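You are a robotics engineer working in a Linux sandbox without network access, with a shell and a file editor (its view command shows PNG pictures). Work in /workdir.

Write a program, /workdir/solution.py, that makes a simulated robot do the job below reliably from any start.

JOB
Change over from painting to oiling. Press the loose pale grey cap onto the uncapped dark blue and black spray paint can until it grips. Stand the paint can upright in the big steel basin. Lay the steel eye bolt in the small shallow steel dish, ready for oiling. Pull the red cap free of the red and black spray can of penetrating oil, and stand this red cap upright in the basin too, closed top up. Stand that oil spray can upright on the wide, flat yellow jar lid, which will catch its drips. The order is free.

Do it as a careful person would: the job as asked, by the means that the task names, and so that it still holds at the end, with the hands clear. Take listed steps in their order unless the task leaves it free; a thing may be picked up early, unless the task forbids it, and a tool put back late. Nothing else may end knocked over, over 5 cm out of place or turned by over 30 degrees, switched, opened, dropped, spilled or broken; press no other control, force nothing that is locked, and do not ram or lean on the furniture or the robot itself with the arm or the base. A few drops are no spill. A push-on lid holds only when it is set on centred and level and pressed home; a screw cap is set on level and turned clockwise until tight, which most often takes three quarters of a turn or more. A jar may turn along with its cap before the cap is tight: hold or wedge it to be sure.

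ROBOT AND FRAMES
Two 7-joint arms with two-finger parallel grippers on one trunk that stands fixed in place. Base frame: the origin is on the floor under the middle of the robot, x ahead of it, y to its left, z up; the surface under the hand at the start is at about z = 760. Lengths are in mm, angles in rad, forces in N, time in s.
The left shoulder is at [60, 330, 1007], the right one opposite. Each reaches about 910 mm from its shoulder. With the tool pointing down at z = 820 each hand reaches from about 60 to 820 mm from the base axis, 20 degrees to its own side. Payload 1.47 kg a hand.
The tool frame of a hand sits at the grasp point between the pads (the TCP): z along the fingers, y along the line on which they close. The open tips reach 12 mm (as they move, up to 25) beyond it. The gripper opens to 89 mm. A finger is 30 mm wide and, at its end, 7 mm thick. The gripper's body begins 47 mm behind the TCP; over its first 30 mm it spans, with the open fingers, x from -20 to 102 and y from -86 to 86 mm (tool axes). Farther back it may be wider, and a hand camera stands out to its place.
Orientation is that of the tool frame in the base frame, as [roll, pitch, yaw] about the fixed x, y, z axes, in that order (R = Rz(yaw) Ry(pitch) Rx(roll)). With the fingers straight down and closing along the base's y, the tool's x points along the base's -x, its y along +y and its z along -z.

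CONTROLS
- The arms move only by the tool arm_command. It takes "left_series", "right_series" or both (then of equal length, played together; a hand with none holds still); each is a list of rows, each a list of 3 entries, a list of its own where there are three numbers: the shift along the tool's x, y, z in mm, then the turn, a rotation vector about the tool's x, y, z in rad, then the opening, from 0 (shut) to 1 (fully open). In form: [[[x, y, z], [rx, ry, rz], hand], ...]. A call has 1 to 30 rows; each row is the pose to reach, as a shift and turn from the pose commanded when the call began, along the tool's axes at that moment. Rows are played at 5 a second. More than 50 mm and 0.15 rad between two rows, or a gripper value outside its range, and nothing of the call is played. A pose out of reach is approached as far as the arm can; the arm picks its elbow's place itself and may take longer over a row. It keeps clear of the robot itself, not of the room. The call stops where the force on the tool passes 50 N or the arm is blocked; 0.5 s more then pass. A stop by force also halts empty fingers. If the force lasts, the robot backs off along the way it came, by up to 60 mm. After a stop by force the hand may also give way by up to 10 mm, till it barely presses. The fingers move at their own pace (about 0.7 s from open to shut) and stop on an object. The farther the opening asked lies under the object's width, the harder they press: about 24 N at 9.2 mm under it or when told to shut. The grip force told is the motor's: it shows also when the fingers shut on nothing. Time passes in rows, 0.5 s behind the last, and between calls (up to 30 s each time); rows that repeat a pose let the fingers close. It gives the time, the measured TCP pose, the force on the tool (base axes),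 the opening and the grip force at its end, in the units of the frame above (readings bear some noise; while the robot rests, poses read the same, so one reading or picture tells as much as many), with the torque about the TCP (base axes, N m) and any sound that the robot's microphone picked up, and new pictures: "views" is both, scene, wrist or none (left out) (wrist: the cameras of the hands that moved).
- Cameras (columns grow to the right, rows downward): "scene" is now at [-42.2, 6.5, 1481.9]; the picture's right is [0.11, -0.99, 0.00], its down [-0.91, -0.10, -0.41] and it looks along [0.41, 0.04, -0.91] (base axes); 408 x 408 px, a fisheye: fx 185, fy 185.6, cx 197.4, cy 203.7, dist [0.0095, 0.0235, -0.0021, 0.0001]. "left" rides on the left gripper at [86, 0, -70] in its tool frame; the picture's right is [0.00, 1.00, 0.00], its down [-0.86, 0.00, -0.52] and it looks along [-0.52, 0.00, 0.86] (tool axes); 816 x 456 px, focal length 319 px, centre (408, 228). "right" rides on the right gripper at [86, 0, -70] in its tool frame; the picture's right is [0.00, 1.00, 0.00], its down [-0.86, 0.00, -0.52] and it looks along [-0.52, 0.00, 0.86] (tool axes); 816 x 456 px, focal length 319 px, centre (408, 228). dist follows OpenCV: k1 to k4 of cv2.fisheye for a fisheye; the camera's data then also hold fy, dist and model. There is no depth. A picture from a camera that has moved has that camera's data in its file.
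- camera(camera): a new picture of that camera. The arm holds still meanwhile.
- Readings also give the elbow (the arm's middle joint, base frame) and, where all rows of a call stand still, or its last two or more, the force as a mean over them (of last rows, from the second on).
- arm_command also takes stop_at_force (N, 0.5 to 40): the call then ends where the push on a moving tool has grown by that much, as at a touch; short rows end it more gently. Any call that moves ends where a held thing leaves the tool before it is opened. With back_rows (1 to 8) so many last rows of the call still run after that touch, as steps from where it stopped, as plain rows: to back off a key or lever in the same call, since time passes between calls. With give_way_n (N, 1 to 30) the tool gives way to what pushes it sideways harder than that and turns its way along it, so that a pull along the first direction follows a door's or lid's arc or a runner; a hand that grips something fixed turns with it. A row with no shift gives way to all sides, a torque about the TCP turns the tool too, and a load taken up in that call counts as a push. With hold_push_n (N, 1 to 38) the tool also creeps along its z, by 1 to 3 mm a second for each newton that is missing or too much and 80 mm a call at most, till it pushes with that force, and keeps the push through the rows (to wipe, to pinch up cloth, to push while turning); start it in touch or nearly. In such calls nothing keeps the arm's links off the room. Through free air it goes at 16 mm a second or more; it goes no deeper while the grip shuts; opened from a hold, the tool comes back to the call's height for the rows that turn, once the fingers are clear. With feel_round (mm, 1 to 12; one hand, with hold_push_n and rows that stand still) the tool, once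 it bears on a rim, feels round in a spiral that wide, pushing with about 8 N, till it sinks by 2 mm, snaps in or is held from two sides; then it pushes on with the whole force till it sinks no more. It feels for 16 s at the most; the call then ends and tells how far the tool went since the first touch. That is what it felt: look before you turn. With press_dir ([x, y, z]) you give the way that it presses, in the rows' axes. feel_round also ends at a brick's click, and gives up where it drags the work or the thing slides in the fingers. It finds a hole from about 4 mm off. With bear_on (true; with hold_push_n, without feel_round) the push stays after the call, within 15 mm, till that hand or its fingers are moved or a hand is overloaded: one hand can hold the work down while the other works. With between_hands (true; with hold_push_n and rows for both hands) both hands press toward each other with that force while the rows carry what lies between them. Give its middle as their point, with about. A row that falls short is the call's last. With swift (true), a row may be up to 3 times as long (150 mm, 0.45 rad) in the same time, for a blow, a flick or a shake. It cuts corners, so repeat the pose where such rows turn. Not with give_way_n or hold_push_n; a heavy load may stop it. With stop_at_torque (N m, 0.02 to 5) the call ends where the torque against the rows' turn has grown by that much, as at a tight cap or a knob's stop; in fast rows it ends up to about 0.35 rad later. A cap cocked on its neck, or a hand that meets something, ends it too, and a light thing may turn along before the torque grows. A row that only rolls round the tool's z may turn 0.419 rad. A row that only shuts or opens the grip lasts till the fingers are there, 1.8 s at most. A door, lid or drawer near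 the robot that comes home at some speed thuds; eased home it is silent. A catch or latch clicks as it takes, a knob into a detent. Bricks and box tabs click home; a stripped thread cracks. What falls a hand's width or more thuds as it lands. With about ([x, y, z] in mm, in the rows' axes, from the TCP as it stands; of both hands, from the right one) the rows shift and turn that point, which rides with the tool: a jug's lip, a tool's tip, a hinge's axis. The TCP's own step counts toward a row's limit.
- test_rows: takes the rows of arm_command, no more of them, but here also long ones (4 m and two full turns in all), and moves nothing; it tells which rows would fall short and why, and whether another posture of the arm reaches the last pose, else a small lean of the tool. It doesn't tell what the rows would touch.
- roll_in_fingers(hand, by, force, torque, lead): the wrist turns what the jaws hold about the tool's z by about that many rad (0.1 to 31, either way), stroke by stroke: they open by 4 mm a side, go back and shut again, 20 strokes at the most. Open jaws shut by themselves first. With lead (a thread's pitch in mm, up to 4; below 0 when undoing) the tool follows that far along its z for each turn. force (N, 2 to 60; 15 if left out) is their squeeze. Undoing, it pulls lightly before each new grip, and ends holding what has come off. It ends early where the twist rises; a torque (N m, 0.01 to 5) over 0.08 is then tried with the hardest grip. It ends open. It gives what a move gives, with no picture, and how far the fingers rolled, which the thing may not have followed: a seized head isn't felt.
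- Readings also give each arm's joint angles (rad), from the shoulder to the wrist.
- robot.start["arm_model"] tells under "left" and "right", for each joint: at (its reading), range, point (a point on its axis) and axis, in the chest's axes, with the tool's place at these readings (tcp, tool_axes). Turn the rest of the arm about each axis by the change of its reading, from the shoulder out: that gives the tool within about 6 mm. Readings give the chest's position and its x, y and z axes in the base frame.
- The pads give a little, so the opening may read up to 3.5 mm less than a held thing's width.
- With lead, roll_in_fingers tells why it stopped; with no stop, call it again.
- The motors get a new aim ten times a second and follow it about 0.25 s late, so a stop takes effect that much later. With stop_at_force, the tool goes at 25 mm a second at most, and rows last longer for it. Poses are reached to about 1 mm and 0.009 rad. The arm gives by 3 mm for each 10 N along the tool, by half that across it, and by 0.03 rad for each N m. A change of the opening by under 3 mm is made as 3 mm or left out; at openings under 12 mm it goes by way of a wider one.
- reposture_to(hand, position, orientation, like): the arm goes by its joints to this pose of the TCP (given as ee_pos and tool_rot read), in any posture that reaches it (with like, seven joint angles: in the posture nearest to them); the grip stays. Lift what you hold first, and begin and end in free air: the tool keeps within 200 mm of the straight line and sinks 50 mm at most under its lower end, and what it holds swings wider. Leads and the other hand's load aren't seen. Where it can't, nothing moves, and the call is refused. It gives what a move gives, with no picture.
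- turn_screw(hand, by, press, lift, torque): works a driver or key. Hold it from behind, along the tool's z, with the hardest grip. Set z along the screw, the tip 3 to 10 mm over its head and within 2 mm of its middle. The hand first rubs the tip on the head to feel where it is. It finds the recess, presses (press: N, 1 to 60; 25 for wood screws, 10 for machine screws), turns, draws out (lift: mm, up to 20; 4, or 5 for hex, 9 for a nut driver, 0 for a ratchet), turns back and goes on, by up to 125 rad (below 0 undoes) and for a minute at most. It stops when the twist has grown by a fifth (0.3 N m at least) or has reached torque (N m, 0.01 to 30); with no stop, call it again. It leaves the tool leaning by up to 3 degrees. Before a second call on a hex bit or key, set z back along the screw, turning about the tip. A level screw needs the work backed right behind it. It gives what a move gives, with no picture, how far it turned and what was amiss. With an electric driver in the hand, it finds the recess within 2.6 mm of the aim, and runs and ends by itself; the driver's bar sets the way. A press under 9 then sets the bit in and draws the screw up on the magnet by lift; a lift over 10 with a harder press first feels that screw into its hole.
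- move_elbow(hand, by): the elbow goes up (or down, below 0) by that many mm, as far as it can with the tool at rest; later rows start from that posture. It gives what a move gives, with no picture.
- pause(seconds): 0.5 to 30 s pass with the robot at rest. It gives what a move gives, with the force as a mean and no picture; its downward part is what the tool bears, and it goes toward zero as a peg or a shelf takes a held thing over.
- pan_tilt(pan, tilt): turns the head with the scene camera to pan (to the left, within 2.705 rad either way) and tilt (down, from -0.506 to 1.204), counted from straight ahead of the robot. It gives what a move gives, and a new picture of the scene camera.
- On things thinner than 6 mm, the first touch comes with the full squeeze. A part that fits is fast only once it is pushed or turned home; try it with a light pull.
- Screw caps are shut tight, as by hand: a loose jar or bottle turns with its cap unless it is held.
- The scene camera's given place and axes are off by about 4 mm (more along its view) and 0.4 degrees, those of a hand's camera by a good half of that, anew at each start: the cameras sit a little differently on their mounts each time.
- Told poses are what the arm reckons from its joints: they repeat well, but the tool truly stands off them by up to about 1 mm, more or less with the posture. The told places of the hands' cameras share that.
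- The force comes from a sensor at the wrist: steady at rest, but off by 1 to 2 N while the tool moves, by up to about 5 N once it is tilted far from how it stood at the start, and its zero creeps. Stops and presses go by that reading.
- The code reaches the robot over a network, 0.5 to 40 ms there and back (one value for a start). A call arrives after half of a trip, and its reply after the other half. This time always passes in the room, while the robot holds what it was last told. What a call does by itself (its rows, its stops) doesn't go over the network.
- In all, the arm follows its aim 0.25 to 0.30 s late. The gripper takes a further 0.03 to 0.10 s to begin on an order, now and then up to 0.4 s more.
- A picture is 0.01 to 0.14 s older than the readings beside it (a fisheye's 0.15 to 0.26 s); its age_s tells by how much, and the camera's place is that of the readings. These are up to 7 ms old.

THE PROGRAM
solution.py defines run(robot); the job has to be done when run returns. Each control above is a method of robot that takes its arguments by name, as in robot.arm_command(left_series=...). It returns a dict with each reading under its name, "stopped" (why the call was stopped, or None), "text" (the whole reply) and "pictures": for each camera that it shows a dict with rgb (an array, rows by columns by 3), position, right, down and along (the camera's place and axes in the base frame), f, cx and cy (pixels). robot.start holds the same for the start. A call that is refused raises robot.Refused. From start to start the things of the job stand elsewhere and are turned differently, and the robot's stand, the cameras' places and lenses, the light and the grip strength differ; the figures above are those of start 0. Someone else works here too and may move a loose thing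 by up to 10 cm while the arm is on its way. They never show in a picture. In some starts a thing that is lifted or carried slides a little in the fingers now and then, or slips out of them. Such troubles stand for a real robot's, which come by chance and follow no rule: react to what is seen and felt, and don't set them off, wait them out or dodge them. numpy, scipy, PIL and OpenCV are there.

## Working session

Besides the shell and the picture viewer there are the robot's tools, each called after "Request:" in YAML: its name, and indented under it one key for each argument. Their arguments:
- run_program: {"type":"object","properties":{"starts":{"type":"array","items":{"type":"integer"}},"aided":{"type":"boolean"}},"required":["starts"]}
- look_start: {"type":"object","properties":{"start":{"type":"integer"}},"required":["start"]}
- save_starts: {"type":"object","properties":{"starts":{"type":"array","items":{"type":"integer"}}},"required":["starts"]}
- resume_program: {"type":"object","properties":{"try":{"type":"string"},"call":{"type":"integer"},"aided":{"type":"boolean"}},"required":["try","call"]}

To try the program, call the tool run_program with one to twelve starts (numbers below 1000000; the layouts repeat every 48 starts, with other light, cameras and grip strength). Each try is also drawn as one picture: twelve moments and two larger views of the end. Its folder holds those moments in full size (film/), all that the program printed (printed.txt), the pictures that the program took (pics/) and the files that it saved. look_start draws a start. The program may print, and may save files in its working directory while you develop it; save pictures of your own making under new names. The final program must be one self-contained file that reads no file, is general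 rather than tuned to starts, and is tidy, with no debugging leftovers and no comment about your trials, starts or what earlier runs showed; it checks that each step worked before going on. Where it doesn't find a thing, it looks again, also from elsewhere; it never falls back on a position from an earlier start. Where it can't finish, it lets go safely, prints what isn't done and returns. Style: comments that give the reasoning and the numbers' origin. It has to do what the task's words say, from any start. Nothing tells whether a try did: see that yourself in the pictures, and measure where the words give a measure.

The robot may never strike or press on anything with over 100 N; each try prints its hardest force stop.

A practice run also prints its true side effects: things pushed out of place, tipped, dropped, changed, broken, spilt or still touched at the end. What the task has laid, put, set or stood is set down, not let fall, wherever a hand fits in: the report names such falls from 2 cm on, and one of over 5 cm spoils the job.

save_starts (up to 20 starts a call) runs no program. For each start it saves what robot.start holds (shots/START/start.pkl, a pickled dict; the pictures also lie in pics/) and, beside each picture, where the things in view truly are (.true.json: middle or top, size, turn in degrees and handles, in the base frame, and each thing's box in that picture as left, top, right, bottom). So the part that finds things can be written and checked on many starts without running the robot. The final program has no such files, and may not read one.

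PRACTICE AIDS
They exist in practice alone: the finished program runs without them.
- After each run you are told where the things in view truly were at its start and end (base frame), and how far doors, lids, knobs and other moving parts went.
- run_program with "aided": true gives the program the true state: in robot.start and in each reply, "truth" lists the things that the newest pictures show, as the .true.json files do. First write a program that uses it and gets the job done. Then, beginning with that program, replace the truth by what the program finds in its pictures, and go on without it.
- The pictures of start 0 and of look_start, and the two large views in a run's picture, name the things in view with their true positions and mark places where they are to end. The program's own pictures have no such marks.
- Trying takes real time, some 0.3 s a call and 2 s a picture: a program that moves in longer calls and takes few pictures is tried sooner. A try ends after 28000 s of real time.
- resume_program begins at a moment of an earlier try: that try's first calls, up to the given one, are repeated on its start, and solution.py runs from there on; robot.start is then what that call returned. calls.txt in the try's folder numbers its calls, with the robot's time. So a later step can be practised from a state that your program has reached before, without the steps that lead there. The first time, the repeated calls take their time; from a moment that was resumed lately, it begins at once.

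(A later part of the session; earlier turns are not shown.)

```bash
cd /workdir; cat src/1_things.py src/2_arm.py
```

```text
"""Change over from painting to oiling.

The program keeps a model of where the things of the job are, found by fitting
their known shapes to the pictures of the two hand cameras.  A loop picks the
first part of the job that the model shows as not done, plans it against that
model, and looks again before each grasp and after each release.  So a thing
that was moved, or that slipped from the fingers, is simply found and taken anew.

Lengths are in mm and angles in rad, in the base frame unless said otherwise.
"""
import math
import re
from collections import Counter, namedtuple

import cv2
import numpy as np
from scipy.spatial import ConvexHull, cKDTree
from scipy.spatial.transform import Rotation

BENCH = 760.0  # height of the work surface, from the job's description
UP = np.array([0.0, 0.0, 1.0])
DEG = math.pi / 180


class Trouble(Exception):
    """A step did not go as planned; the job goes on after a fresh look."""


def bearing(vector):
    vector = np.asarray(vector)
    return np.arctan2(vector[..., 1], vector[..., 0])


def level(angle):
    """The level unit vector(s) with this bearing."""
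    return np.stack([np.cos(angle), np.sin(angle), np.zeros_like(angle)], -1)


def wrap(angle):
    return (angle + np.pi) % (2 * np.pi) - np.pi


def apart(a, b):
    """Distance as seen from above."""
    return np.linalg.norm((np.asarray(a)[..., :2] - np.asarray(b)[..., :2]), axis=-1)


def unit(vector):
    return vector / (np.linalg.norm(vector, axis=-1, keepdims=True) + 1e-9)


def square_to(axis):
    """Two unit vectors square to each axis and to each other; the first is level."""
    first = unit(np.cross(axis, UP + [1e-5, 0, 0]))
    return first, np.cross(axis, first)


# ---------------------------------------------------------------------------
# The things.  All sizes were measured on the objects themselves.
# ---------------------------------------------------------------------------

# radius, length: the cylinder that holds the shape.  grip: where along the axis
# the TCP goes.  floor: the height at which things stand on or in it.  walls: for
# a vessel, (inner radius, height) of its stepped inside.
Shape = namedtuple("Shape", "radius length grip floor walls", defaults=(None, None, None))
SHAPES = {
    # A bare can is held 39 under its nozzle: the palm, 47 behind the TCP, stays
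    # off the nozzle and the pads still reach the cylinder below the dome.
    "paint can": Shape(33, 179, 140),
    "oil can": Shape(33, 162, 123),
    # A cap is held so high that the tips, up to 25 under the TCP, end above its rim.
    "capped paint can": Shape(33, 199, 179),
    "capped oil can": Shape(33, 176, 159),
    "grey cap": Shape(33, 51, 31),
    "red cap": Shape(33, 46, 29),
    # The bolt's foot is the middle of its eye; it is held on the shank beside the eye.
    "eye bolt": Shape(16, 69, 36),
    "yellow lid": Shape(56, 16, floor=16),
    "basin": Shape(116, 75, floor=5, walls=((85, 25), (91, 50), (98, 75))),
    "dish": Shape(75, 42, floor=14, walls=((65, 42),)),
}
CAP_OF = {"paint can": "grey cap", "oil can": "red cap"}
BOLT_RADIUS = 4.0  # of the wire of eye and shank


class Thing:
    """A shape somewhere: the middle of its foot and the unit axis from foot to top."""

    def __init__(self, kind, foot, axis=UP):
        self.kind = kind
        self.shape = SHAPES[kind]
        self.foot = np.array(foot, float)
        self.axis = np.array(axis, float)

    def at(self, height):
        return self.foot + height * self.axis

    @property
    def middle(self):
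        return self.at(self.shape.length / 2)

    @property
    def lying(self):
        return abs(self.axis[2]) < 0.5

    @property
    def toppled(self):
        return self.axis[2] < 0.5 and self.kind != "eye bolt"

    @property
    def base(self):
        """The point under its middle, on what it rests on."""
        if self.kind == "eye bolt":
            return self.at((self.shape.length - self.shape.radius) / 2) - BOLT_RADIUS * UP
        return self.middle - UP * (self.shape.radius if self.lying else self.shape.length / 2)

    def settled(self):
        """The same thing with its axis truly level or plumb."""
        axis = level(bearing(self.axis)) if self.lying else UP * np.sign(self.axis[2])
        return Thing(self.kind, self.middle - axis * self.shape.length / 2, axis)

    def into_tool(self, pose):
        turn = rotation(pose)
        return Thing(self.kind, (self.foot - pose[:3]) @ turn, self.axis @ turn)

    def out_of_tool(self, pose):
        turn = rotation(pose)
        return Thing(self.kind, pose[:3] + turn @ self.foot, turn @ self.axis)

    def points(self):
        """Points on its surface, close enough together to test for collisions."""
        heights = np.linspace(0, self.shape.length, 2 + int(self.shape.length / 30))
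        first, second = square_to(self.axis)
        if self.kind == "eye bolt":
            heights[0] = -self.shape.radius
        radius = BOLT_RADIUS if self.kind == "eye bolt" else self.shape.radius
        angles = np.arange(12)[:, None] * 30 * DEG
        ring = radius * (np.cos(angles) * first + np.sin(angles) * second)
        return (self.foot + heights[:, None, None] * self.axis + ring).reshape(-1, 3)

    def prisms(self, points):
        """The thing as upright prisms: for each, the points' level distance and its top."""
        radius, length, _, _, walls = self.shape
        if walls:
            out = apart(points, self.foot)
            return [(np.maximum(inner - out, out - radius), self.foot[2] + top)
                    for inner, top in walls]
        if not self.lying:
            return [(apart(points, self.middle) - radius,
                     max(self.foot[2], self.at(length)[2]))]
        way = level(bearing(self.axis))
        offset = points - self.middle
        half = np.ptp(self.points() @ way) / 2 + (radius / 2 if self.kind == "eye bolt" else 0)
        beside = np.maximum(abs(offset @ way) - half, abs(offset @ np.cross(UP, way)) - radius)
        return [(beside, self.points()[:, 2].max())]


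def clearance(points, things):
    """The least distance between the points (last axis but one) and any of the things."""
    least = np.full(points.shape[:-1], 1e3)
    for thing in things:
        for beside, top in thing.prisms(points):
            gap = np.hypot(np.maximum(beside, 0), np.maximum(points[..., 2] - top, 0))
            least = np.minimum(least, gap)
    return least.min(-1)


def lift_needed(points, things, margin):
    """How far the points must rise to clear the bench and the things that are within the margin."""
    floor = np.full(points.shape[:-1], BENCH)
    for thing in things:
        for beside, top in thing.prisms(points):
            floor = np.where(beside < margin, np.maximum(floor, top), floor)
    return (floor - points[..., 2]).max(-1)


# ---------------------------------------------------------------------------
# The arms.  A pose is [x, y, z, tilt, lean, heading]: at zero angles the fingers
# point down with the camera on the +x side; heading turns the hand about the
# vertical, lean swings the fingers toward the camera's side, tilt swings them
# sideways.  Without tilt the fingers close along a level line.
# ---------------------------------------------------------------------------

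FULL_OPENING = 89.0
FULL_SQUEEZE = 12.0  # asked this far under a thing's width, the grip is at its hardest
CARRY_STEP = 18.0  # a row; at this speed a can that slips lands without tipping over
TRAVEL_HEIGHT = BENCH + 250  # the tips pass 25 over the tallest thing, the capped paint can


def rotation(pose):
    pose = np.asarray(pose, float)
    angles = np.stack([np.pi + pose[..., 3], -pose[..., 4], pose[..., 5]], -1)
    turns = Rotation.from_euler("xyz", angles.reshape(-1, 3)).as_matrix()
    return turns.reshape(pose.shape[:-1] + (3, 3))


def placed(points, poses):
    """Points of the tool frame in the base frame, for each pose."""
    poses = np.asarray(poses)
    return poses[..., None, :3] + points @ np.swapaxes(rotation(poses), -1, -2)


def shifted(poses, by):
    poses = np.array(poses, float)
    poses[..., :3] += by
    return poses


def backed(poses, distance):
    """The poses drawn back along the fingers."""
    return shifted(poses, -distance * rotation(poses)[..., 2])


def between(waypoints, step, turn=0.13):
    """Poses along the waypoints, at most a step and a turn apart, without the first."""
    poses = []
    for a, b in zip(waypoints[:-1], waypoints[1:]):
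        count = max(np.linalg.norm(b[:3] - a[:3]) / step, abs(b[3:] - a[3:]).sum() / turn)
        poses += list(np.linspace(a, b, math.ceil(count) + 1)[1:])
    return np.array(poses or [waypoints[-1]])


def tip_reach(gap):
    """How far the tips stand beyond the TCP (measured by touching the bench)."""
    return np.interp(gap, [25, 45, 66, 89], [25.0, 23.6, 19.6, 12.3])


def box(xs, ys, zs):
    return np.stack(np.meshgrid(xs, ys, zs), -1).reshape(-1, 3).astype(float)


def hand_points(gap):
    """The hand's outline in the tool frame, measured with the other hand's camera."""
    tip, half = tip_reach(gap), gap / 2
    knuckle = np.interp(gap, [30, 66, 89], [66, 80, 86]), np.interp(gap, [30, 89], [-48, -70])
    side = np.vstack([
        box([-15, 15], [half, half + 7], [tip]),
        box([-15, 15], [half + 13], [tip - 12, tip - 30, tip - 48]),
        box([0], [knuckle[0]], [knuckle[1]]),
        box([0], [(knuckle[0] + half + 13) / 2], [(knuckle[1] + tip - 48) / 2]),
        box([-25, 25], [17, 52], [-47]),
        box([-36, 36], [20, 48], [-85, -120, -150]),
        box([-58], [18], [-84, -122]),
        box([-33, 33], [22], [-185]),
        box([0], [45], [-185]),
        np.array([[98, 14, -69], [111, 14, -87], [75, 14, -83], [88, 14, -101], [60, 5, -111]]),
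    ])
    return np.vstack([side, side * [1, -1, 1]])


class Chain:
    """One arm's kinematics, from the model that the robot gives; works on many poses at once."""

    LIMIT_MARGIN = 0.12  # kept from each joint's stops
    LEAST_BEND = 0.8  # the elbow is straight at 0.4, where the arm no longer follows well

    def __init__(self, start, side):
        model, chest = start["arm_model"][side], np.array(start["chest position"])
        self.at = np.array(model["at"])
        self.points, self.axes = np.array(model["point"]) + chest, unit(np.array(model["axis"]))
        self.tcp, self.tool = np.array(model["tcp"]) + chest, np.array(model["tool_axes"]).T
        self.low, self.high = np.array(model["range"]).T + [[self.LIMIT_MARGIN], [-self.LIMIT_MARGIN]]
        self.low[3] = self.LEAST_BEND
        self.shoulder = self.points[0]
        self.sense = self.axes[0, 2]  # the two arms count their rolling joints opposite ways

    def forward(self, joints):
        turn, shift = np.tile(np.eye(3), (len(joints), 1, 1)), np.zeros((len(joints), 3))
        points, axes = [], []
        for point, axis, angle in zip(self.points, self.axes, (joints - self.at).T):
            points.append(turn @ point + shift)
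            axes.append(turn @ axis)
            turn = turn @ Rotation.from_rotvec(angle[:, None] * axis).as_matrix()
            shift = points[-1] - turn @ point
        return turn @ self.tcp + shift, turn @ self.tool, np.stack(points, 1), np.stack(axes, 1)

    def outward(self, places):
        return bearing(np.asarray(places)[..., :3] - self.shoulder)

    def solve(self, poses, wrist_up=False, slack=1.2):
        """Joint angles for the poses, elbow up, and whether each pose is reached within the slack.

        With wrist_up the forearm is rolled so that the wrist rides above a level hand.
        """
        poses = np.atleast_2d(poses)
        outward = self.outward(poses)
        joints = np.tile([0, 0.3, 0, 1.9, 0, 0, 0], (len(poses), 1))
        joints[:, 0] = self.sense * outward
        joints[:, 5] = 0.9 - poses[:, 4] * np.cos(poses[:, 5] - outward)
        joints[:, 6] = self.sense * (outward - poses[:, 5])
        if wrist_up:
            joints[:, [1, 4, 5, 6]] = 0.6, 1.7, 1.3, -2.6
        joints = np.clip(joints, self.low, self.high)
        wanted = rotation(poses)
        for _ in range(30):  # damped least squares; 300 mm count as much as one radian
            tcp, tool, points, axes = self.forward(joints)
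            twist = Rotation.from_matrix(wanted @ np.swapaxes(tool, 1, 2)).as_rotvec()
            error = np.hstack([(poses[:, :3] - tcp) / 300, twist])
            reached = np.linalg.norm(error, axis=1) < slack / 300
            if reached.all():
                break
            rates = np.concatenate([np.cross(axes, tcp[:, None] - points) / 300, axes], 2)
            normal = np.swapaxes(rates, 1, 2) @ rates + 0.003 * np.eye(6)
            step = (rates @ np.linalg.solve(normal, error[..., None]))[..., 0]
            step /= np.maximum(1, abs(step).max(1, keepdims=True) / 0.35)
            joints = np.clip(joints + step, self.low, self.high)
        return joints, reached

    def wrist_points(self, joints):
        """The underside of the wrist and the forearm, which are about 50 in radius."""
        points = self.forward(joints)[2]
        elbow, wrist, flange = points[:, 3], points[:, 4], points[:, 6]
        spine = np.stack([wrist + (flange - wrist) / 2, wrist, wrist + (elbow - wrist) / 4], 1)
        skin = 50 * unit(np.vstack([box([-1, 0, 1], [-1, 0, 1], [-1]), box([-1, 1], [-1, 1], [0])]))
        return (spine[:, :, None] + skin).reshape(len(joints), -1, 3)


class Arm:
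    """One arm: moves it by absolute poses and keeps track of what it holds."""

    def __init__(self, robot, side, readings):
        self.robot, self.side, self.readings = robot, side, readings
        self.chain = Chain(robot.start, side)
        self.pose = np.zeros(6)  # the commanded pose, from which a call's rows count
        self.pose = self.measured()
        self.opening = FULL_OPENING
        self.load = None  # the held Thing, in the tool frame
        self.tare = 0.0  # the upward force that it read before it took that load
        self.heard = set()  # the sounds that its calls have told of
        self.sign = math.copysign(1, self.chain.shoulder[1])  # of y on its own side
        # Parked high and so far to its own side that the other hand may cross over.
        self.home = np.array([420, self.sign * 520, BENCH + 380, 0, 30 * DEG, 0])
        self.parked = False

    def read(self, name):
        return np.array(self.readings[f"{self.side}_{name}"], float)

    @property
    def gap(self):
        return float(self.read("finger_gap"))

    @property
    def weight(self):
        return self.tare - self.read("contact_force")[2]

    def measured(self):
        roll, pitch, yaw = self.read("tool_rot")
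        heading = self.pose[5] + wrap(yaw - self.pose[5])
        return np.r_[self.read("ee_pos"), wrap(roll - np.pi), -pitch, heading]

    def call(self, control, **arguments):
        try:
            reply = getattr(self.robot, control)(**arguments)
        except self.robot.Refused as refusal:
            raise Trouble(f"the {self.side} arm refused {control}: {refusal}") from None
        self.readings.update(reply)
        for sounds in re.findall(r"heard: ([a-z, ]*)", reply["text"]):
            self.heard.update(re.findall(r"\w+", sounds))
        return reply

    def play(self, poses, **options):
        """Runs through the poses, one a row.  Returns why it was stopped, if it was."""
        for first in range(0, len(poses), 22):  # 22 rows turn by less than half a turn
            rows = poses[first:first + 22]
            base = rotation(self.pose)
            shifts = (rows[:, :3] - self.pose[:3]) @ base
            turns = Rotation.from_matrix(base.T @ rotation(rows)).as_rotvec()
            series = [[shift.tolist(), turn.tolist(), self.opening / FULL_OPENING]
                      for shift, turn in zip(shifts, turns)]
            reply = self.call("arm_command", **{f"{self.side}_series": series}, **options)
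            self.parked = False
            self.pose = self.measured() if reply["stopped"] else rows[-1].copy()
            if self.load and self.gap < self.opening + 3:
                kind, self.load = self.load.kind, None
                raise Dropped(kind, self)
            if reply["stopped"]:
                break
        return reply["stopped"]

    def move(self, *waypoints, within=3.0):
        """Moves through free air, more slowly with a load, and checks that it got there."""
        for _ in range(3):
            stopped = self.play(between([self.pose, *waypoints], CARRY_STEP if self.load else 40))
            if stopped:
                raise Trouble(f"the {self.side} arm was stopped: {stopped}")
            miss = self.measured() - self.pose
            if np.linalg.norm(miss[:3]) < within and abs(miss[3:]).max() < 0.025:
                return
            self.pose, waypoints = self.measured(), waypoints[-1:]
        if np.linalg.norm(miss[:3]) > 4 or abs(miss[3:]).max() > 0.04:
            raise Trouble(f"the {self.side} arm fell short of its aim")

    def feel(self, pose, force, step=2.0):
        """Creeps toward the pose; tells whether a touch of this force ended the way."""
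        return bool(self.play(between([self.pose, pose], step), stop_at_force=force))

    def set_opening(self, opening):
        self.opening = float(np.clip(opening, 0, FULL_OPENING))
        self.play(self.pose[None])

    def reposture(self, pose, wrist_up=False):
        """Goes to a pose in free air by the joints, into a known posture."""
        joints, _ = self.chain.solve(pose, wrist_up)
        reply = self.call("reposture_to", hand=self.side, position=pose[:3].tolist(),
                          orientation=[wrap(np.pi + pose[3]), -pose[4], wrap(pose[5])],
                          like=joints[0].tolist())
        self.pose = pose.copy()
        self.parked = False
        if reply["stopped"] or np.linalg.norm(self.measured()[:3] - pose[:3]) > 5:
            self.pose = self.measured()
            raise Trouble(f"the {self.side} arm did not reach its posture")

    def points(self):
        """The hand and its load, in the tool frame."""
        hand = hand_points(self.gap)
        return np.vstack([hand, self.load.points()]) if self.load else hand


class Dropped(Trouble):
    def __init__(self, kind, arm):
        super().__init__(f"the {kind} slipped from the fingers")
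        self.kind, self.arm = kind, arm
```

```bash
cd /workdir; cat src/3_sight.py src/3b_scene.py
```

```text
# ---------------------------------------------------------------------------
# Sight.  Every thing is a body of revolution (the bolt is two), so it shows as
# rings and two side lines.  A guess at its place is scored by how well edges
# run along these in the picture, and by the colours that lie between them.
# ---------------------------------------------------------------------------

# rings: (radius, height, slope); slope is the angle by which the surface that
# must face the camera is turned up from the wall's.  wall: (radius, from, to).
# patches: up to two of (colour, rings that have it).  mouth: a vessel's (radius, height).
Looks = namedtuple("Looks", "rings wall patches mouth", defaults=(None,))
# score: 0 to 1.  cover: the part of the thing's outline that the picture shows.
Sighting = namedtuple("Sighting", "thing score cover")
ENOUGH_COVER = 0.5
GRAIN = 2.0  # a change of this many levels a pixel may be mere noise


def can_looks(colour, seam):
    """The foot and the label's two edges, then seam, dome, cup and nozzle."""
    rings = [(32.5, 1, -90), (32.5, 14, 0), (32, seam - 4, 0), (31.5, seam - 2, 55), (25.2, seam + 9, 50),
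             (16, seam + 16.5, 70), (13, seam + 17, 80), (8, seam + 27.5, 80)]
    band = [(32.5, seam - depth, 0) for depth in (8, 11, 14)]
    dome = [(22, seam + 12, 60), (4, seam + 31, 90)]
    return Looks(rings, (32.5, 2, seam), [(colour, band), ("steel", dome)])


def cap_looks(colour, rim, top):
    skin = [(10, top, 90), (24, top, 90), (33, (rim + top) / 2, 0)]
    return Looks([(33, rim, 0 if rim else -90), (31.6, top - 4, 90)], (32.7, rim + 2, top - 4), [(colour, skin)])


def capped_looks(can, cap):
    return Looks(can.rings[:3] + cap.rings, (32.6, 2, cap.wall[2]), can.patches[:1] + cap.patches)


LOOKS = {
    "paint can": can_looks("blue", 147),
    "oil can": can_looks("red", 130),
    "capped paint can": capped_looks(can_looks("blue", 147), cap_looks("pale", 147, 199)),
    "capped oil can": capped_looks(can_looks("red", 130), cap_looks("red", 130, 176)),
    "grey cap": cap_looks("pale", 0, 51),
    "red cap": cap_looks("red", 0, 46),
    # A cap as a vessel.  Its mouth is taken too small, to leave out the gloss round a closed top.
    "open grey cap": Looks([(31, 2, 90)], None, [("pale", [(10, 2, 90)])], (29, 51)),
    "open red cap": Looks([(31, 2, 90)], None, [("red", [(10, 2, 90)])], (29, 46)),
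    "yellow lid": Looks([(55.5, 1, 0), (55, 15, 90)], None, [("yellow", [(40, 16, 90), (50, 16, 90)])]),
    "basin": Looks([(115.3, 75, 90), (106, 74, 90), (84, 9, 90)], None,
                   [("pale", [(40, 4, 90), (70, 4, 90)])], (106, 74)),
    "dish": Looks([(74, 42, 90), (70, 42, 90), (62, 15, 90)], None,
                  [("pale", [(25, 14, 90), (48, 14, 90)])], (72, 42)),
    "eye": Looks([(16, 0, 90), (8.5, 0, 90)], None, [("bright", [(12.2, 2, 90)])]),
    "shank": Looks([], (3.6, 18, 69), [("bright", [(0, height, 180) for height in range(20, 69, 8)])]),
}


def ramp(value, low, high):
    return np.clip((value - low) / (high - low), 0, 1)


def blur(image, sigma):
    return cv2.GaussianBlur(image, (0, 0), sigma)


def edge_field(rgb):
    """For each pixel, how clear an edge is (0 to 1) and twice the angle of its normal, as a vector.

    Edges count against the strongest one near by, so exposure does not matter,
    and with the doubled angle the speckles of the bench add up to nothing.
    """
    lab = blur(cv2.cvtColor(rgb, cv2.COLOR_RGB2LAB).astype(np.float32), 1.0)
    across, down = cv2.Sobel(lab, -1, 1, 0) / 8, cv2.Sobel(lab, -1, 0, 1) / 8
    xx, yy, xy = (across ** 2).sum(2), (down ** 2).sum(2), (across * down).sum(2)
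    strongest = cv2.dilate(xx + yy, np.ones((3, 3))) + GRAIN ** 2
    return np.dstack([xx - yy, 2 * xy]) / strongest[..., None]


def colour_fields(rgb):
    """For each colour name, how much each pixel is of it (0 to 1); hues are in degrees."""
    hue, saturation, value = cv2.split(cv2.cvtColor(blur(rgb.astype(np.float32), 1.0), cv2.COLOR_RGB2HSV))

    def tinted(middle, half):
        return ramp(abs((hue - middle + 180) % 360 - 180), half + 8, half) * ramp(saturation, 0.3, 0.45)

    around = np.minimum(cv2.medianBlur(value.astype(np.uint8), 61), 1.1 * np.median(value)) + 5.0
    neutral = ramp(saturation, 0.35, 0.22)
    rough = np.sqrt(blur((value - blur(value, 2.0)) ** 2, 2.0)) / (value + 10)
    return {"red": tinted(358, 10), "yellow": tinted(48, 10), "blue": tinted(220, 14),
            "pale": neutral * ramp(rough, 0.04, 0.02) * ramp(value / np.median(value), 0.7, 1.1),
            "steel": neutral * ramp(value / np.median(value), 0.9, 1.3),
            "bright": neutral * ramp(value / around, 1.1, 1.6)}


class View:
    """One picture of a hand camera."""

    def __init__(self, picture, blinds):
        """blinds: sets of points, the convex outline of each hiding what lies behind it."""
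        self.place = np.array(picture["position"], float)
        self.axes = np.array([picture["right"], picture["down"], picture["along"]], float)
        self.focal, self.centre = picture["f"], np.array([picture["cx"], picture["cy"]])
        self.edges = {0: edge_field(picture["rgb"])}
        self.colours = colour_fields(picture["rgb"])
        self.blinds = blinds
        self.hide([])

    def project(self, points):
        """Pixel and depth of points given from the camera's place."""
        local = points @ self.axes.T.astype(points.dtype)
        depth = np.maximum(local[..., 2], 1)
        return local[..., :2] / depth[..., None] * self.focal + self.centre.astype(points.dtype), depth

    def hide(self, blinds):
        """Sets for each pixel how far one can see; nowhere at the picture's border."""
        self.sight = np.full(self.edges[0].shape[:2], 1e4, np.float32)
        outlines = [self.project(points - self.place) for points in self.blinds + blinds]
        for pixels, depth in sorted(outlines, key=lambda outline: -outline[1].mean()):
            if (depth > 10).sum() > 2:
                hull = cv2.convexHull(pixels[depth > 10].round().astype(np.int32))
                cv2.fillConvexPoly(self.sight, hull, depth.mean())
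                cv2.polylines(self.sight, [hull], True, depth.mean(), 7)
        self.sight[[0, 1, -2, -1]] = self.sight[:, [0, 1, -2, -1]] = 0

    def index(self, pixels):
        rows, columns = self.sight.shape
        return (np.clip(pixels[..., 1] + 0.5, 0, rows - 1).astype(np.int32) * columns
                + np.clip(pixels[..., 0] + 0.5, 0, columns - 1).astype(np.int32))

    def evidence(self, name, feet, axes, step):
        """For each guess the sums [edge, points seen, points due], then [colour, points seen] twice.

        step is the spacing of the guesses: edges are smeared so that none falls between two.
        """
        looks = LOOKS[name]
        feet = (feet - self.place).astype(np.float32)
        axes = np.broadcast_to(axes, feet.shape).astype(np.float32)
        # In a frame turned toward the camera, the camera is `out` from the axis and `up` along it.
        up = -(feet * axes).sum(-1, keepdims=True)
        toward = -feet - up * axes
        out = np.linalg.norm(toward, axis=-1, keepdims=True) + 1e-3
        frame = np.stack([toward / out, np.cross(axes, toward / out), axes], 1)

        def sample(radius, height, slope, angle, corner=False):
            """Surface points, their pixels, how squarely they face the camera, and which are in sight."""
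            cos, sin = np.cos(angle), np.sin(angle)
            local = np.stack(np.broadcast_arrays(radius * cos, radius * sin, height), -1)
            points = feet[:, None] + local.astype(np.float32) @ frame
            facing = (np.cos(slope) * (out * cos - radius) + np.sin(slope) * (up - height)) / np.hypot(out, up - height)
            facing = np.where(slope > 3, 1, facing)
            if corner:  # an edge also shows where only the wall beside it faces the camera
                facing = np.maximum(facing, out * cos - radius)
            if looks.mouth:  # what lies inside shows only through the mouth
                part = (looks.mouth[1] - height) / (up - height)
                x, y = radius * cos * (1 - part) + out * part, radius * sin * (1 - part)
                facing *= (height >= looks.mouth[1]) | (np.hypot(x, y) < looks.mouth[0] - 2)
            pixels, depth = self.project(points)
            index = self.index(pixels)
            return points, pixels, index, facing, (facing > 0) & (depth < self.sight.ravel()[index])

        sums = np.zeros((len(feet), 7), np.float32)
        spread = max(step, 1.2) * self.focal / np.median(np.hypot(out, up - looks.patches[-1][1][0][1])) / 2
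        smear = int(2 ** round(math.log2(spread))) if spread > 1 else 0
        if smear not in self.edges:
            self.edges[smear] = blur(self.edges[0], smear) * math.hypot(1, smear / 1.2)
        field = self.edges[smear].reshape(-1, 2)
        spacing = 4.0 if step < 2 else 9.0
        lines = []
        if looks.rings:
            radius, height, slope, angle = round_points(looks.rings, spacing)
            tangent = np.stack([-np.sin(angle), np.cos(angle), 0 * angle], -1).astype(np.float32) @ frame
            lines.append((sample(radius, height, slope, angle, corner=True), tangent))
        if looks.wall:
            radius, low, high = looks.wall
            height = np.repeat(np.arange(low, high, spacing * min(1, radius / 10)), 2)
            angle = np.arccos(np.minimum(radius / out, 1)) * np.resize([1, -1], len(height))
            lines.append((sample(radius, height, np.where(out > radius, np.pi, 0), angle), axes[:, None]))
        for (points, pixels, index, facing, seen), tangent in lines:
            run = self.project(points + tangent)[0] - pixels
            length = np.linalg.norm(run, axis=-1) + 1e-6
            # A line that runs toward the camera is short in the picture and counts for less.
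            weight = np.minimum(1, length * np.linalg.norm(points, axis=-1) / self.focal) * spacing / 4
            x, y = run[..., 0] / length, run[..., 1] / length
            edge = field[index]
            agree = edge[..., 0] * (y * y - x * x) - edge[..., 1] * 2 * x * y
            sums[:, :3] += np.stack([(agree * weight * seen).sum(1), (weight * seen).sum(1),
                                     (weight * (facing > 0)).sum(1)], 1)
        for column, (colour, rings) in zip((3, 5), looks.patches):
            _, _, index, facing, seen = sample(*round_points(rings, 20.0))
            weight = seen * ramp(facing, 0.2, 0.5)  # at a grazing angle paint mirrors the room
            sums[:, column] = (self.colours[colour].ravel()[index] * weight).sum(1)
            sums[:, column + 1] = weight.sum(1)
        return sums


def round_points(rings, spacing):
    """Radius, height, slope and angle of points round the rings; large rings get them more thinly."""
    rows = []
    for radius, height, slope in rings:
        count = max(1, round(2 * np.pi * math.sqrt(radius * 33) / spacing))
        rows += [(radius, height, slope * DEG, 2 * np.pi * i / count) for i in range(count)]
    return np.array(rows, np.float32).T


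def hand_blinds(pose, gap):
    """Each finger, from its tip back to its knuckle."""
    tip, half = tip_reach(gap), gap / 2
    finger = np.vstack([box([-15, 15], [half + 1, half + 7], [tip]),
                        box([-15, 15], [half + 1, half + 14], [tip - 12, tip - 60])])
    link = np.vstack([box([-15, 18], [half + 4, half + 22], [tip - 45]), box([-15, 18], [half, half + 48], [-60])])
    return [placed(part * [1, side, 1], pose) for part in (finger, link) for side in (1, -1)]


def thing_blinds(thing):
    """A vessel hides things only with its wall, which is taken in twelve staves."""
    if thing.shape.walls:
        rim = thing.shape.radius * level(np.arange(13) * 30 * DEG)
        wall = thing.foot + np.stack([0.75 * rim, 0.95 * rim + thing.shape.length * UP], 1)
        return [wall[i:i + 2].reshape(-1, 3) for i in range(12)]
    return [thing.points()] if thing.shape.radius == 33 else []


def arm_blinds(arm):
    """The hand, its load, and the wrist and forearm, which are about 50 in radius."""
    joints = arm.chain.forward(arm.read("joint angles")[None])[2][0]
    ball = 55 * unit(box([-1, 0, 1], [-1, 0, 1], [-1, 0, 1]))
    links = [np.vstack([joints[a] + ball, joints[b] + ball]) for a, b in ((3, 4), (4, 6))]
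    return links + [placed(arm.points(), arm.measured())]


def appraise(views, kind, feet, axes, step):
    """For each guess its score (0 to 1), and the part of its outline that the views show."""
    if kind == "eye bolt":  # any bright line passes for a shank, so the weaker part decides
        eye, shank = appraise(views, "eye", feet, UP, step), appraise(views, "shank", feet, axes, step)
        return 0.8 * np.minimum(eye[0], shank[0]) + 0.1 * (eye[0] + shank[0]), (eye[1] + shank[1]) / 2
    sums = sum(view.evidence(kind, feet, axes, step) for view in views)
    edge, seen, due = sums.T[:3]
    # A few points agree by chance, so each mean begins with some points that say little.
    tints = ramp((sums[:, 3::2] + 1.2) / (sums[:, 4::2] + 2), -0.1, 0.7)[:, :len(LOOKS[kind].patches)]
    return edge / (seen + 8) * tints.prod(1), seen / (due + 1e-3)


def settle(view, thing, step=4.0):
    """Climbs to the best score near a thing's place, in ever finer steps; one that lies may also turn."""
    if appraise([view], thing.kind, thing.foot[None], thing.axis, step)[1][0] < 0.2:
        return Sighting(thing, 0.0, 0.0)
    span = [0, -1, 1, -2, 2]  # in this order a tie leaves the thing where it is
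    grid = box(span, span, span if thing.lying else [0])
    half, best = thing.shape.length / 2, np.zeros(3)
    while step > 0.4:
        for _ in range(3):
            guesses = best + step * grid
            axes = Rotation.from_rotvec(guesses * UP / thing.shape.length).apply(thing.axis)
            feet = thing.middle + guesses * [1, 1, 0] - half * axes
            scores, covers = appraise([view], thing.kind, feet, axes, step)
            index = np.argmax(scores)
            best = guesses[index]
            if abs(grid[index]).max() < 2:
                break
        step /= 2
    return Sighting(Thing(thing.kind, feet[index], axes[index]), scores[index], covers[index])


def right_way_round(view, cap):
    """A cap looks much the same from both ends, but through its mouth the edge of its floor shows."""
    ray = view.place - cap.middle
    ends = [cap, Thing(cap.kind, cap.at(cap.shape.length), -cap.axis)]
    top_nearer, mouth_nearer = ends if ray @ cap.axis > 0 else ends[::-1]
    edge, seen = view.evidence(f"open {cap.kind}", top_nearer.foot[None], top_nearer.axis, 2.0)[0, :2]
    if seen < 12 or np.linalg.norm(ray) > 260:  # from farther off that edge merges with the rim
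        return cap
    return mouth_nearer if edge / seen > 0.32 else top_nearer  # a mouth gives over 0.45, a top under 0.2


# Straight edges of a fully open finger, as pairs of ends in the tool frame: its
# tip, the tip and the far side of its pad, and two stretches of its back.
FINGER_EDGES = np.array([[[15.0, 51.0, 10.1], [15.0, 45.3, 10.0]],
                         [[11.5, 43.9, 10.6], [-12.5, 43.9, 10.6]],
                         [[-15.0, 43.9, 8.0], [-14.9, 43.9, -24.7]],
                         [[15.0, 51.4, 9.3], [15.0, 51.3, -6.5]],
                         [[15.0, 51.9, -7.6], [15.0, 52.2, -29.0]]])


def mount_error(view, edges, pose):
    """How far the camera sits off its told place, in its own axes, from where the fingers show."""
    ends = placed(np.vstack([FINGER_EDGES, FINGER_EDGES * [1, -1, 1]]), pose) - view.place
    points = np.linspace(ends[:, 0], ends[:, 1], 12)
    x, y = unit(np.diff(view.project(ends)[0], axis=1)[:, 0]).T
    normal = np.stack([y * y - x * x, -2 * x * y], 1)
    best = np.zeros(3)
    for step, reach in (1.2, 9), (0.3, 4):
        guesses = best + step * box(*[np.arange(-reach, reach + 1)] * 3)
        pixels = view.project(points - (guesses @ view.axes)[:, None, None])[0]
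        found = blur(edges, 1.5 * step).reshape(-1, 2)[view.index(pixels)]
        best = guesses[np.argmax((found * normal).sum((1, 2, 3)))]
    return best


def peaks(places, scores, count, spacing):
    """Indices of the best scores whose places are at least the spacing apart."""
    scores, found = scores.copy(), []
    while len(found) < count and scores.max() > 0:
        found.append(np.argmax(scores))
        scores[apart(places, places[found[-1]]) < spacing] = 0
    return found


def hunt(views, kind, places, axes, step):
    """The best sighting of a kind with its middle over one of the places and one of the axes."""
    def scan(kind, feet, axes):
        scores, covers = np.hstack([appraise(views, kind, feet[i:i + 2000], axes[i:i + 2000], step)
                                    for i in range(0, len(feet), 2000)])
        return scores * (covers * len(views) > 0.4)

    best = Sighting(None, 0.0, 0.0)
    if kind == "eye bolt" and len(places):  # the eye looks the same from all sides, so it is sought first
        places = places[peaks(places, scan("eye", places, np.tile(UP, (len(places), 1))), 30, 12)]
    if not len(places):
        return best
    feet, axes = np.repeat(places, len(axes), 0), np.tile(axes, (len(places), 1))
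    if kind != "eye bolt":
        feet = feet - axes * [1, 1, 0] * SHAPES[kind].length / 2
    for i in peaks(feet, scan(kind, feet, axes), 6, 25):
        # Each camera is a little off in its own way, so each view is fitted alone.
        fits = [settle(view, Thing(kind, feet[i], axes[i]), step / 2) for view in views]
        fits = [fit for fit in fits if fit.cover > ENOUGH_COVER]
        if fits and np.mean([fit.score for fit in fits]) > best.score:
            best = max(fits, key=lambda fit: fit.score)._replace(score=np.mean([fit.score for fit in fits]))
    return best


# ---------------------------------------------------------------------------
# The scene: where the things are, as far as the pictures have shown
# ---------------------------------------------------------------------------

# In the order of the search: what others stand on or in comes first, then what hides most.
NAMES = ("basin", "dish", "yellow lid", "oil can", "paint can", "red cap", "grey cap", "eye bolt")
# A thing in plain view scores 0.35 to 0.8, tools and floor that resemble one up to 0.33, bare bench 0.1.
FOUND, KEPT = 0.34, 0.2
NEAR = 130.0  # someone else moves a thing by 100 at the most


def name_of(kind):
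    return kind.removeprefix("capped ")


class Scene:
    def __init__(self, arms):
        self.arms = arms
        self.things = {}  # by name; a held thing is its arm's load instead
        self.lost = set()  # not where `things` has them; they count as obstacles there till found
        self.seen = set()  # in the last picture
        self.fallen = {}  # where things slipped from the fingers; only these may have toppled
        self.ground = []  # places that are known to be bench, since a thing stood there
        self.front = 100.0  # no thing is sought nearer to the robot than this
        self.finger_edges = {arm.side: [] for arm in arms}
        self.mount = {arm.side: np.zeros(3) for arm in arms}

    def known(self, but=None):
        return {name: thing for name, thing in self.things.items() if name not in self.lost and name != but}

    def missing(self):
        present = [*self.known().values(), *(arm.load for arm in self.arms if arm.load)]
        kinds = {thing.kind for thing in present}
        due = [name for name in NAMES if name not in CAP_OF.values()] + [CAP_OF[k] for k in CAP_OF if k in kinds]
        return [name for name in NAMES if name in due and name not in map(name_of, kinds)]

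    def put(self, thing):
        name = name_of(thing.kind)
        self.things[name] = thing
        self.lost.discard(name)
        if name != thing.kind:
            self.things.pop(CAP_OF[name], None)
        return name

    def look(self, arm):
        """Takes a picture and brings everything that it shows up to date.  Returns the view."""
        picture = arm.call("camera", camera=arm.side)["pictures"][arm.side]
        pose = arm.measured()
        other, = (other for other in self.arms if other is not arm)
        view = View(picture, hand_blinds(pose, arm.gap) + arm_blinds(other))
        # The open fingers stay put in the picture while the rest changes, so a few pictures add up.
        edges = self.finger_edges[arm.side]
        if len(edges) < 5 and arm.gap > FULL_OPENING - 1:
            edges.append(view.edges[0])
            self.mount[arm.side] = mount_error(view, sum(edges), pose)
        view.place += self.mount[arm.side] @ view.axes
        if arm.load:
            view.blinds.append(arm.load.out_of_tool(pose).points())
        self.seen = {name for name in NAMES if name in self.things and self.follow(view, name)}
        return view

    def follow(self, view, name):
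        """Fits a thing at its last place, or else near by.  Tells whether the view shows it."""
        old = self.things[name]
        self.hide([view], name)
        fit, moved = settle(view, old, 1.0), settle(view, old, 4.0)
        if moved.score > 1.1 * fit.score:
            fit = moved
        if fit.cover < 0.3:
            return False
        if fit.score < FOUND:
            near = self.find([view], name, old.middle, NEAR)
            fit = near if near.score > max(FOUND, 1.3 * fit.score) else fit
        if fit.score < KEPT:
            if fit.cover > 0.6:
                self.lost.add(name)
            return False
        if fit.cover < ENOUGH_COVER and fit.thing.kind == old.kind and apart(fit.thing.middle, old.middle) < 12:
            fit = fit._replace(thing=old)  # a short arc confirms a place, but does not better it
        # A ray is off by up to 0.012 rad.  Where it runs flat that is much along
        # the bench, and only a shift of twice as much is taken for true.
        ray = old.middle - view.place
        slack, way = 0.012 * (ray @ ray) / max(-ray[2], 1), level(bearing(ray))
        shift = (fit.thing.foot - old.foot) @ way
        if slack > 7 and abs(shift) < 2 * slack:
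            fit.thing.foot -= shift * way
        self.put(right_way_round(view, fit.thing) if name in self.fallen and name in CAP_OF.values() else fit.thing)
        return True

    def hide(self, views, name):
        blinds = [blind for thing in self.known(but=name).values() for blind in thing_blinds(thing)]
        for view in views:
            view.hide(blinds)

    def places(self, name, around, radius, step):
        """A grid of the places where a thing could stand: on the bench, the lid or a vessel's floor."""
        span = np.arange(-radius, radius, step)
        grid = box(around[0] + span, around[1] + span, [BENCH])
        grid = grid[(apart(grid, around) < radius) & (grid[:, 0] > self.front)]
        shape = SHAPES[name]
        for other in self.known(but=name).values():
            distance = apart(grid, other.middle)
            if other.shape.floor and not shape.floor:
                grid[distance < other.shape.radius, 2] = BENCH + other.shape.floor
            elif bool(other.shape.floor) == bool(shape.floor) and other.kind != "eye bolt":
                grid = grid[distance > other.shape.radius + shape.radius - 15]
        return grid

    def find(self, views, name, around, radius, toppled=False):
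        """The best sighting of a thing within the radius, in any of its states."""
        self.hide(views, name)
        if name == "eye bolt":
            places = self.places(name, around, radius, 4.0) + BOLT_RADIUS * UP
            return hunt(views, name, places, level(np.arange(36) * 10 * DEG), 4.0)
        found = []
        for kind, shape in SHAPES.items():
            states = [(0, UP[None], 8.0)]  # the foot's height, the axes and the grid's step
            if toppled:
                states.append((shape.radius, level(np.arange(24) * 15 * DEG), 12.0))
            if toppled and kind in CAP_OF.values():
                states.append((shape.length, -UP[None], 8.0))
            found += [hunt(views, kind, self.places(name, around, radius, step) + height * UP, axes, step)
                      for height, axes, step in states if name_of(kind) == name]
        return max(found, key=lambda sighting: sighting.score)

    def search(self, views):
        """Seeks what is missing: where it fell, if it did, and else all over the area within reach."""
        for name in NAMES:
            areas = [(self.fallen[name], 300, True)] if name in self.fallen else []
            for area in areas + [([300, 100], 750)]:
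                if name in self.missing():
                    best = self.find(views, name, *area)
                    if best.score > FOUND:
                        self.put(best.thing)
                        self.ground += list(best.thing.points()[:, :2])
        if not self.missing():  # floor and pedestal show beyond the bench's edge and must not pass for things
            self.front = np.min(self.ground, 0)[0] - 60
```

```bash
cd /workdir; cat src/4_plan.py
```

```text
# ---------------------------------------------------------------------------
# Planning: grasps, places to set down, and ways between them
# ---------------------------------------------------------------------------

HEADINGS = np.arange(-180, 180, 15) * DEG
LEANS = np.array([20, 10, 30, 0, 40, 50, -20]) * DEG  # best first: 20 gives view and reach
STAND_OFF = 95.0  # from this far back the camera has the thing in the middle of its picture
CLOSE_BY = 60.0  # from this far back the tips are still clear of a can's nozzle
LEAST_ROOM = 5.0  # twice the error of a place seen from close by
GOOD_ROOM = 25.0
TIGHT_ROOM = 12.0  # a load passes things this closely only where GOOD_ROOM would mean going over them
CARRY_HEIGHT = 28.0  # over what is under a load, which may slide down in the fingers by 20
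MOST_ACROSS = 270.0  # any farther over the middle and a hand would near the parked one
ROOM_COST = 0.08  # per mm under GOOD_ROOM, against 1 for each radian of wrist turn

# A place for a load: its base, an extra cost, and the bearing of its axis where that matters.
Spot = namedtuple("Spot", "base cost bearing", defaults=(0.0, None))
# A way to take a thing: grasp(thing) gives the pose for the thing as it was last seen.
Pick = namedtuple("Pick", "cost arm grasp")
NO_PICK = Pick(np.inf, None, None)


def grasp_opening(thing):
    """The bolt is taken with narrow jaws, as the tips then no longer advance while shutting."""
    return 26.0 if thing.kind == "eye bolt" else FULL_OPENING


def held_width(thing):
    return 2 * (BOLT_RADIUS if thing.kind == "eye bolt" else thing.shape.radius)


def release_opening(thing):
    """Seven to spare on each side; wider jaws would come near a vessel's wall."""
    return held_width(thing) + 14


def grip_point(thing):
    upside_down = thing.toppled and not thing.lying
    return thing.at(thing.shape.length - thing.shape.grip if upside_down else thing.shape.grip)


def grasps(thing):
    """Groups of grasp poses, the best group first; in a group the thing sits alike in the hand."""
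    place = grip_point(thing)
    if not thing.lying:
        return [np.array([[*place, 0, lean, heading] for heading in HEADINGS]) for lean in LEANS]
    if thing.toppled:  # held at its middle, it stays level
        return [np.array([[*thing.middle, 0, lean, bearing(thing.axis * sense)]])
                for lean in (0, 12 * DEG, -12 * DEG) for sense in (1, -1)]
    # A small lean or tilt only serves to reach a far bolt; the tips must still get low enough.
    groups = []
    for tilt, lean, _ in sorted(box([0, 8, -8], [0, 12, -12, 24, -24], [0]) * DEG,
                                key=lambda angles: 1.6 * abs(angles[0]) + abs(angles[1])):
        for heading in bearing(thing.axis), bearing(-thing.axis):
            pose = np.array([0, 0, 0, tilt, lean, heading])
            tips = placed(hand_points(grasp_opening(thing)), pose)
            pose[:3] = place - tip_reach(0) * rotation(pose)[:, 2]
            pose[2] = place[2] - BOLT_RADIUS + 1 - tips[:, 2].min()
            groups.append(pose[None])
    return groups


def unwound(arm, poses):
    """The poses with headings within half a turn of outward, as the wrist can take them."""
    poses = np.array(poses)
    outward = arm.chain.outward(poses)
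    poses[..., 5] = outward + wrap(poses[..., 5] - outward)
    return poses


def room(arm, poses, points, things, wrist_up=False, wrist_play=0):
    """The clearance of hand and wrist at each pose; below zero where it cannot be taken."""
    flat = poses.reshape(-1, 6)
    joints, reached = arm.chain.solve(flat, wrist_up)
    hand, wrist = placed(points, flat), arm.chain.wrist_points(joints)
    reached &= (hand[..., 2].min(1) > BENCH - 3) & (wrist[..., 2].min(1) > BENCH + 30)
    least = np.minimum(clearance(hand, things), clearance(wrist, things) - wrist_play)
    return np.where(reached, least, -1).reshape(poses.shape[:-1])


def price(arm, poses, rooms):
    twist = abs(poses[:, 5] - arm.chain.outward(poses))
    across = np.maximum(0, -arm.sign * poses[:, 1])
    cost = twist + ROOM_COST * np.maximum(0, GOOD_ROOM - rooms) + (across / 150) ** 2
    return np.where((rooms >= LEAST_ROOM) & (across < MOST_ACROSS), cost, np.inf)


def raised(arm, pose):
    """A pose over this one at which the hand clears everything, drawn in as far as reach needs."""
    hanging = pose[2] - placed(arm.points(), pose)[:, 2].min()
    high = shifted(pose, UP * max(0, TRAVEL_HEIGHT - 25 + hanging - pose[2]))
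    tries = shifted(np.tile(high, (12, 1)), np.arange(12)[:, None] * -20 * level(arm.chain.outward(pose)))
    return tries[np.argmax(arm.chain.solve(tries)[1])]


def grasp_rooms(arm, poses, opening, things):
    """The clearance at the grasps, on the way in along the fingers, and above that."""
    off = backed(poses, STAND_OFF)
    way = np.stack([poses, backed(poses, STAND_OFF / 2), off], 1)
    points = hand_points(opening)
    over = clearance(placed(points, shifted(off, 60 * UP)), things)
    return np.minimum(room(arm, way, points, things).min(1), over)


def best_placement(arm, load, spots, things, near):
    """The pose that sets the load on one of the spots at least cost from the near pose, and that cost."""
    # Whether it stands or lies, the load is set down as it was taken up.
    lean = math.atan2(load.axis[0], -load.axis[2])
    lean -= round((lean - near[4]) / (90 * DEG)) * 90 * DEG
    angles = near[3] if load.kind == "eye bolt" else 0, lean
    poses, extra = [], []
    for spot in spots:
        headings = np.r_[near[5], HEADINGS]
        if spot.bearing is not None:
            headings = [near[5] + spot.bearing - bearing(load.out_of_tool(near).axis)]
        for heading in headings:
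            pose = np.array([0, 0, 0, *angles, heading])
            poses.append(shifted(pose, spot.base - load.out_of_tool(pose).base))
            extra.append(spot.cost)
    poses = unwound(arm, np.reshape(poses, (-1, 6)))
    if not len(poses):
        return None, np.inf
    points = hand_points(release_opening(load))
    body = placed(load.points(), poses)
    over = shifted(poses, np.maximum(0, lift_needed(body, things, TIGHT_ROOM) + CARRY_HEIGHT)[:, None] * UP)
    way = np.stack([poses, over, backed(poses, STAND_OFF)], 1)
    rooms = room(arm, way, points, things).min(1)
    # What the load stands on is not in its way, so only things reaching above its foot count.
    body[..., 2] = np.maximum(body[..., 2], body[..., 2].min(1, keepdims=True) + 12)
    fits = clearance(body, [thing for thing in things if CAP_OF.get(thing.kind) != load.kind])
    costs = price(arm, poses, np.minimum(rooms, np.where(fits > 8, 1e3, fits))) + extra
    costs += 0.6 * abs(poses[:, 5] - near[5]) + apart(poses, near) / 150
    return poses[np.argmin(costs)], costs.min()


def best_pick(arms, thing, spots, things):
    """The best grasp from which the same hand can also set the thing on one of the spots."""
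    best = NO_PICK
    for group, candidates in enumerate(grasps(thing)):
        if best.cost < 1 + 0.3 * group:
            break
        for arm in arms:
            poses = unwound(arm, candidates)
            costs = price(arm, poses, grasp_rooms(arm, poses, grasp_opening(thing), things))
            index = np.argmin(costs)
            cost = costs[index] + 0.3 * group + apart(thing.foot, arm.chain.shoulder) / 1000
            if cost < best.cost:
                load = thing.into_tool(poses[index])
                cost += best_placement(arm, load, spots, things, poses[index])[1]
            if cost < best.cost:
                best = Pick(cost, arm, lambda seen, group=group, index=index: grasps(seen)[group][index])
    return best


def tipping_grasps(thing):
    """Grasps from which the hand can roll a toppled thing a quarter turn, the way its fingers point.

    One that lies then stands on its foot; one that is upside down then lies.
    """
    ways = [bearing(-thing.axis)] if thing.lying else HEADINGS[::2]
    return np.array([[*grip_point(thing), 0, sense * lean * DEG, way + (sense < 0) * np.pi]
                     for lean in (45, 55, 35, 65, 25) for sense in (1, -1) for way in ways])


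def tipping_path(thing, grasp, count):
    """The poses of that quarter turn.  It is made about the leading edge, which bears a can's weight."""
    sense = np.sign(grasp[4])
    way = sense * level(grasp[5])
    edge = thing.base + way * (thing.shape.length / 2 if thing.lying else thing.shape.radius)
    turns = np.linspace(0, 90 * DEG, count)
    poses = np.tile(grasp, (count, 1))
    poses[:, :3] = edge + Rotation.from_rotvec(turns[:, None] * np.cross(UP, way)).apply(grasp[:3] - edge)
    poses[:, 2] += 8 * (turns / turns[-1]) ** 2  # it ends just clear of the bench, to be set down by feel
    poses[:, 4] -= sense * turns
    return poses


def best_tipping(arms, thing, things, inland):
    """The best grasp for a quarter turn of a toppled thing where it is."""
    best = NO_PICK
    for arm in arms:
        poses = unwound(arm, tipping_grasps(thing))
        paths = np.array([tipping_path(thing, pose, 6) for pose in poses])
        bodies = np.array([placed(thing.into_tool(path[0]).points(), path) for path in paths])
        way = np.concatenate([paths, backed(paths[:, -1:], STAND_OFF)], 1)
        # In so wide a swing the arm may pick a posture with the wrist well off the one reckoned here.
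        rooms = np.min([grasp_rooms(arm, poses, FULL_OPENING, things), clearance(bodies, things).min(1),
                        room(arm, way, hand_points(FULL_OPENING), things, wrist_play=45).min(1),
                        inland(bodies[:, -1]).min(1) + 20], 0)
        # Leaning backward, the camera is low and sees the thing poorly on the way in.
        costs = price(arm, poses, rooms) + abs(abs(poses[:, 4]) - 45 * DEG) + 2 * np.maximum(0, -poses[:, 4])
        if costs.min() < best.cost:
            best = Pick(costs.min(), arm, lambda seen, index=np.argmin(costs): tipping_grasps(seen)[index])
    return best


def carry_path(arm, end, things, inland):
    """A way for the load to the end's place that stays as low as it can.

    A low load does little harm should it slip, so a way round a tall thing is
    preferred to one over it.  The way ends above the end, or at it if that is high enough.
    """
    start, points = arm.pose, arm.points()
    aside = np.cross(UP, level(bearing(end[:3] - start[:3])))
    vias = [start + (end - start) / 2]
    if apart(start, end) > 60:
        vias += [shifted(start + (end - start) * part, aside * swerve)
                 for swerve in (70, -70, 140, -140, 220, -220) for part in (0.25, 0.5, 0.75)]
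    ways = []
    for via in vias[:1] + [via for via in vias[1:] if inland(via) > 20]:
        poses = np.vstack([start, between([start, via, end], 15)])
        along = np.r_[0, np.cumsum(apart(poses[1:], poses[:-1]))]
        cloud = placed(points, poses)
        floor = poses[:, 2] + lift_needed(cloud, [], 0)
        # Rise in good time: flat for a step either side of an obstacle, then down at two in one.
        fall = 2 * np.maximum(0, abs(along[:, None] - along) - 16)
        for margin, penalty in (GOOD_ROOM, 0), (TIGHT_ROOM, 200):
            need = poses[:, 2] + lift_needed(cloud, things, margin) + CARRY_HEIGHT
            need[-1] = max(need[-1], end[2])
            heights = (need - fall).max(1)
            cost = along[-1] + np.trapezoid(heights - floor - CARRY_HEIGHT, along) / 25 + penalty
            ways.append((cost, np.c_[poses[:, :2], heights, poses[:, 3:]]))
    for _, poses in sorted(ways, key=lambda way: way[0]):
        if arm.chain.solve(poses, slack=15)[1].all():  # in passing, the elbow may open a little more
            return poses
    raise Trouble(f"no way to carry the {arm.load.kind}")


SideHold = namedtuple("SideHold", "cost hold pull")
HOLD_HEIGHT = 85.0  # the pads lie on the can's body, well under the other hand's tips
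HOLD_LEAN = 78 * DEG  # any steeper and the holding hand's camera would hang over the cap
PULL = 50.0  # the cap's rim, 130 up the can, must rise over the nozzle at 162


def hold_pose(can, heading):
    """The TCP stops 4 short of the axis, which keeps the palm well off the can."""
    return backed([*can.at(HOLD_HEIGHT), 0, HOLD_LEAN, heading], 4)


def plan_uncapping(left, right, can, things):
    """Poses at which the left hand holds the can from the side and the right pulls its cap."""
    holds = np.array([hold_pose(can, heading) for heading in np.arange(-105, -44, 10) * DEG])
    off = backed(holds, STAND_OFF + 25)
    high = off.copy()
    high[:, 2] = left.home[2]
    way = np.stack([holds, off, (off + high) / 2, high], 1)
    hold_rooms = room(left, way, hand_points(FULL_OPENING), things, wrist_up=True).min(1)
    best = SideHold(np.inf, None, None)
    for hold, hold_room in zip(holds, hold_rooms):
        if hold_room < GOOD_ROOM:
            continue
        # Facing the holding hand, the pulling hand has its fingers to either side of it.
        pulls = unwound(right, [[*can.at(can.shape.grip), 0, lean * DEG, hold[5] + np.pi + turn * DEG]
                                for lean in (10, 20, 30) for turn in (-40, -20, 0)])
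        holder = cKDTree(placed(hand_points(FULL_OPENING), hold))
        rooms = np.minimum(grasp_rooms(right, pulls, FULL_OPENING, things),
                           room(right, shifted(pulls, PULL * UP), hand_points(FULL_OPENING), things))
        hands_apart = holder.query(placed(hand_points(FULL_OPENING), pulls))[0].min(1)
        costs = price(right, pulls, np.where(hands_apart > GOOD_ROOM, rooms, -1))
        costs += abs(hold[5] + 75 * DEG) + abs(wrap(pulls[:, 5] - hold[5] - np.pi)) * 1.5
        best = min(best, SideHold(costs.min(), hold, pulls[np.argmin(costs)]), key=lambda plan: plan.cost)
    return best if best.hold is not None else None
```

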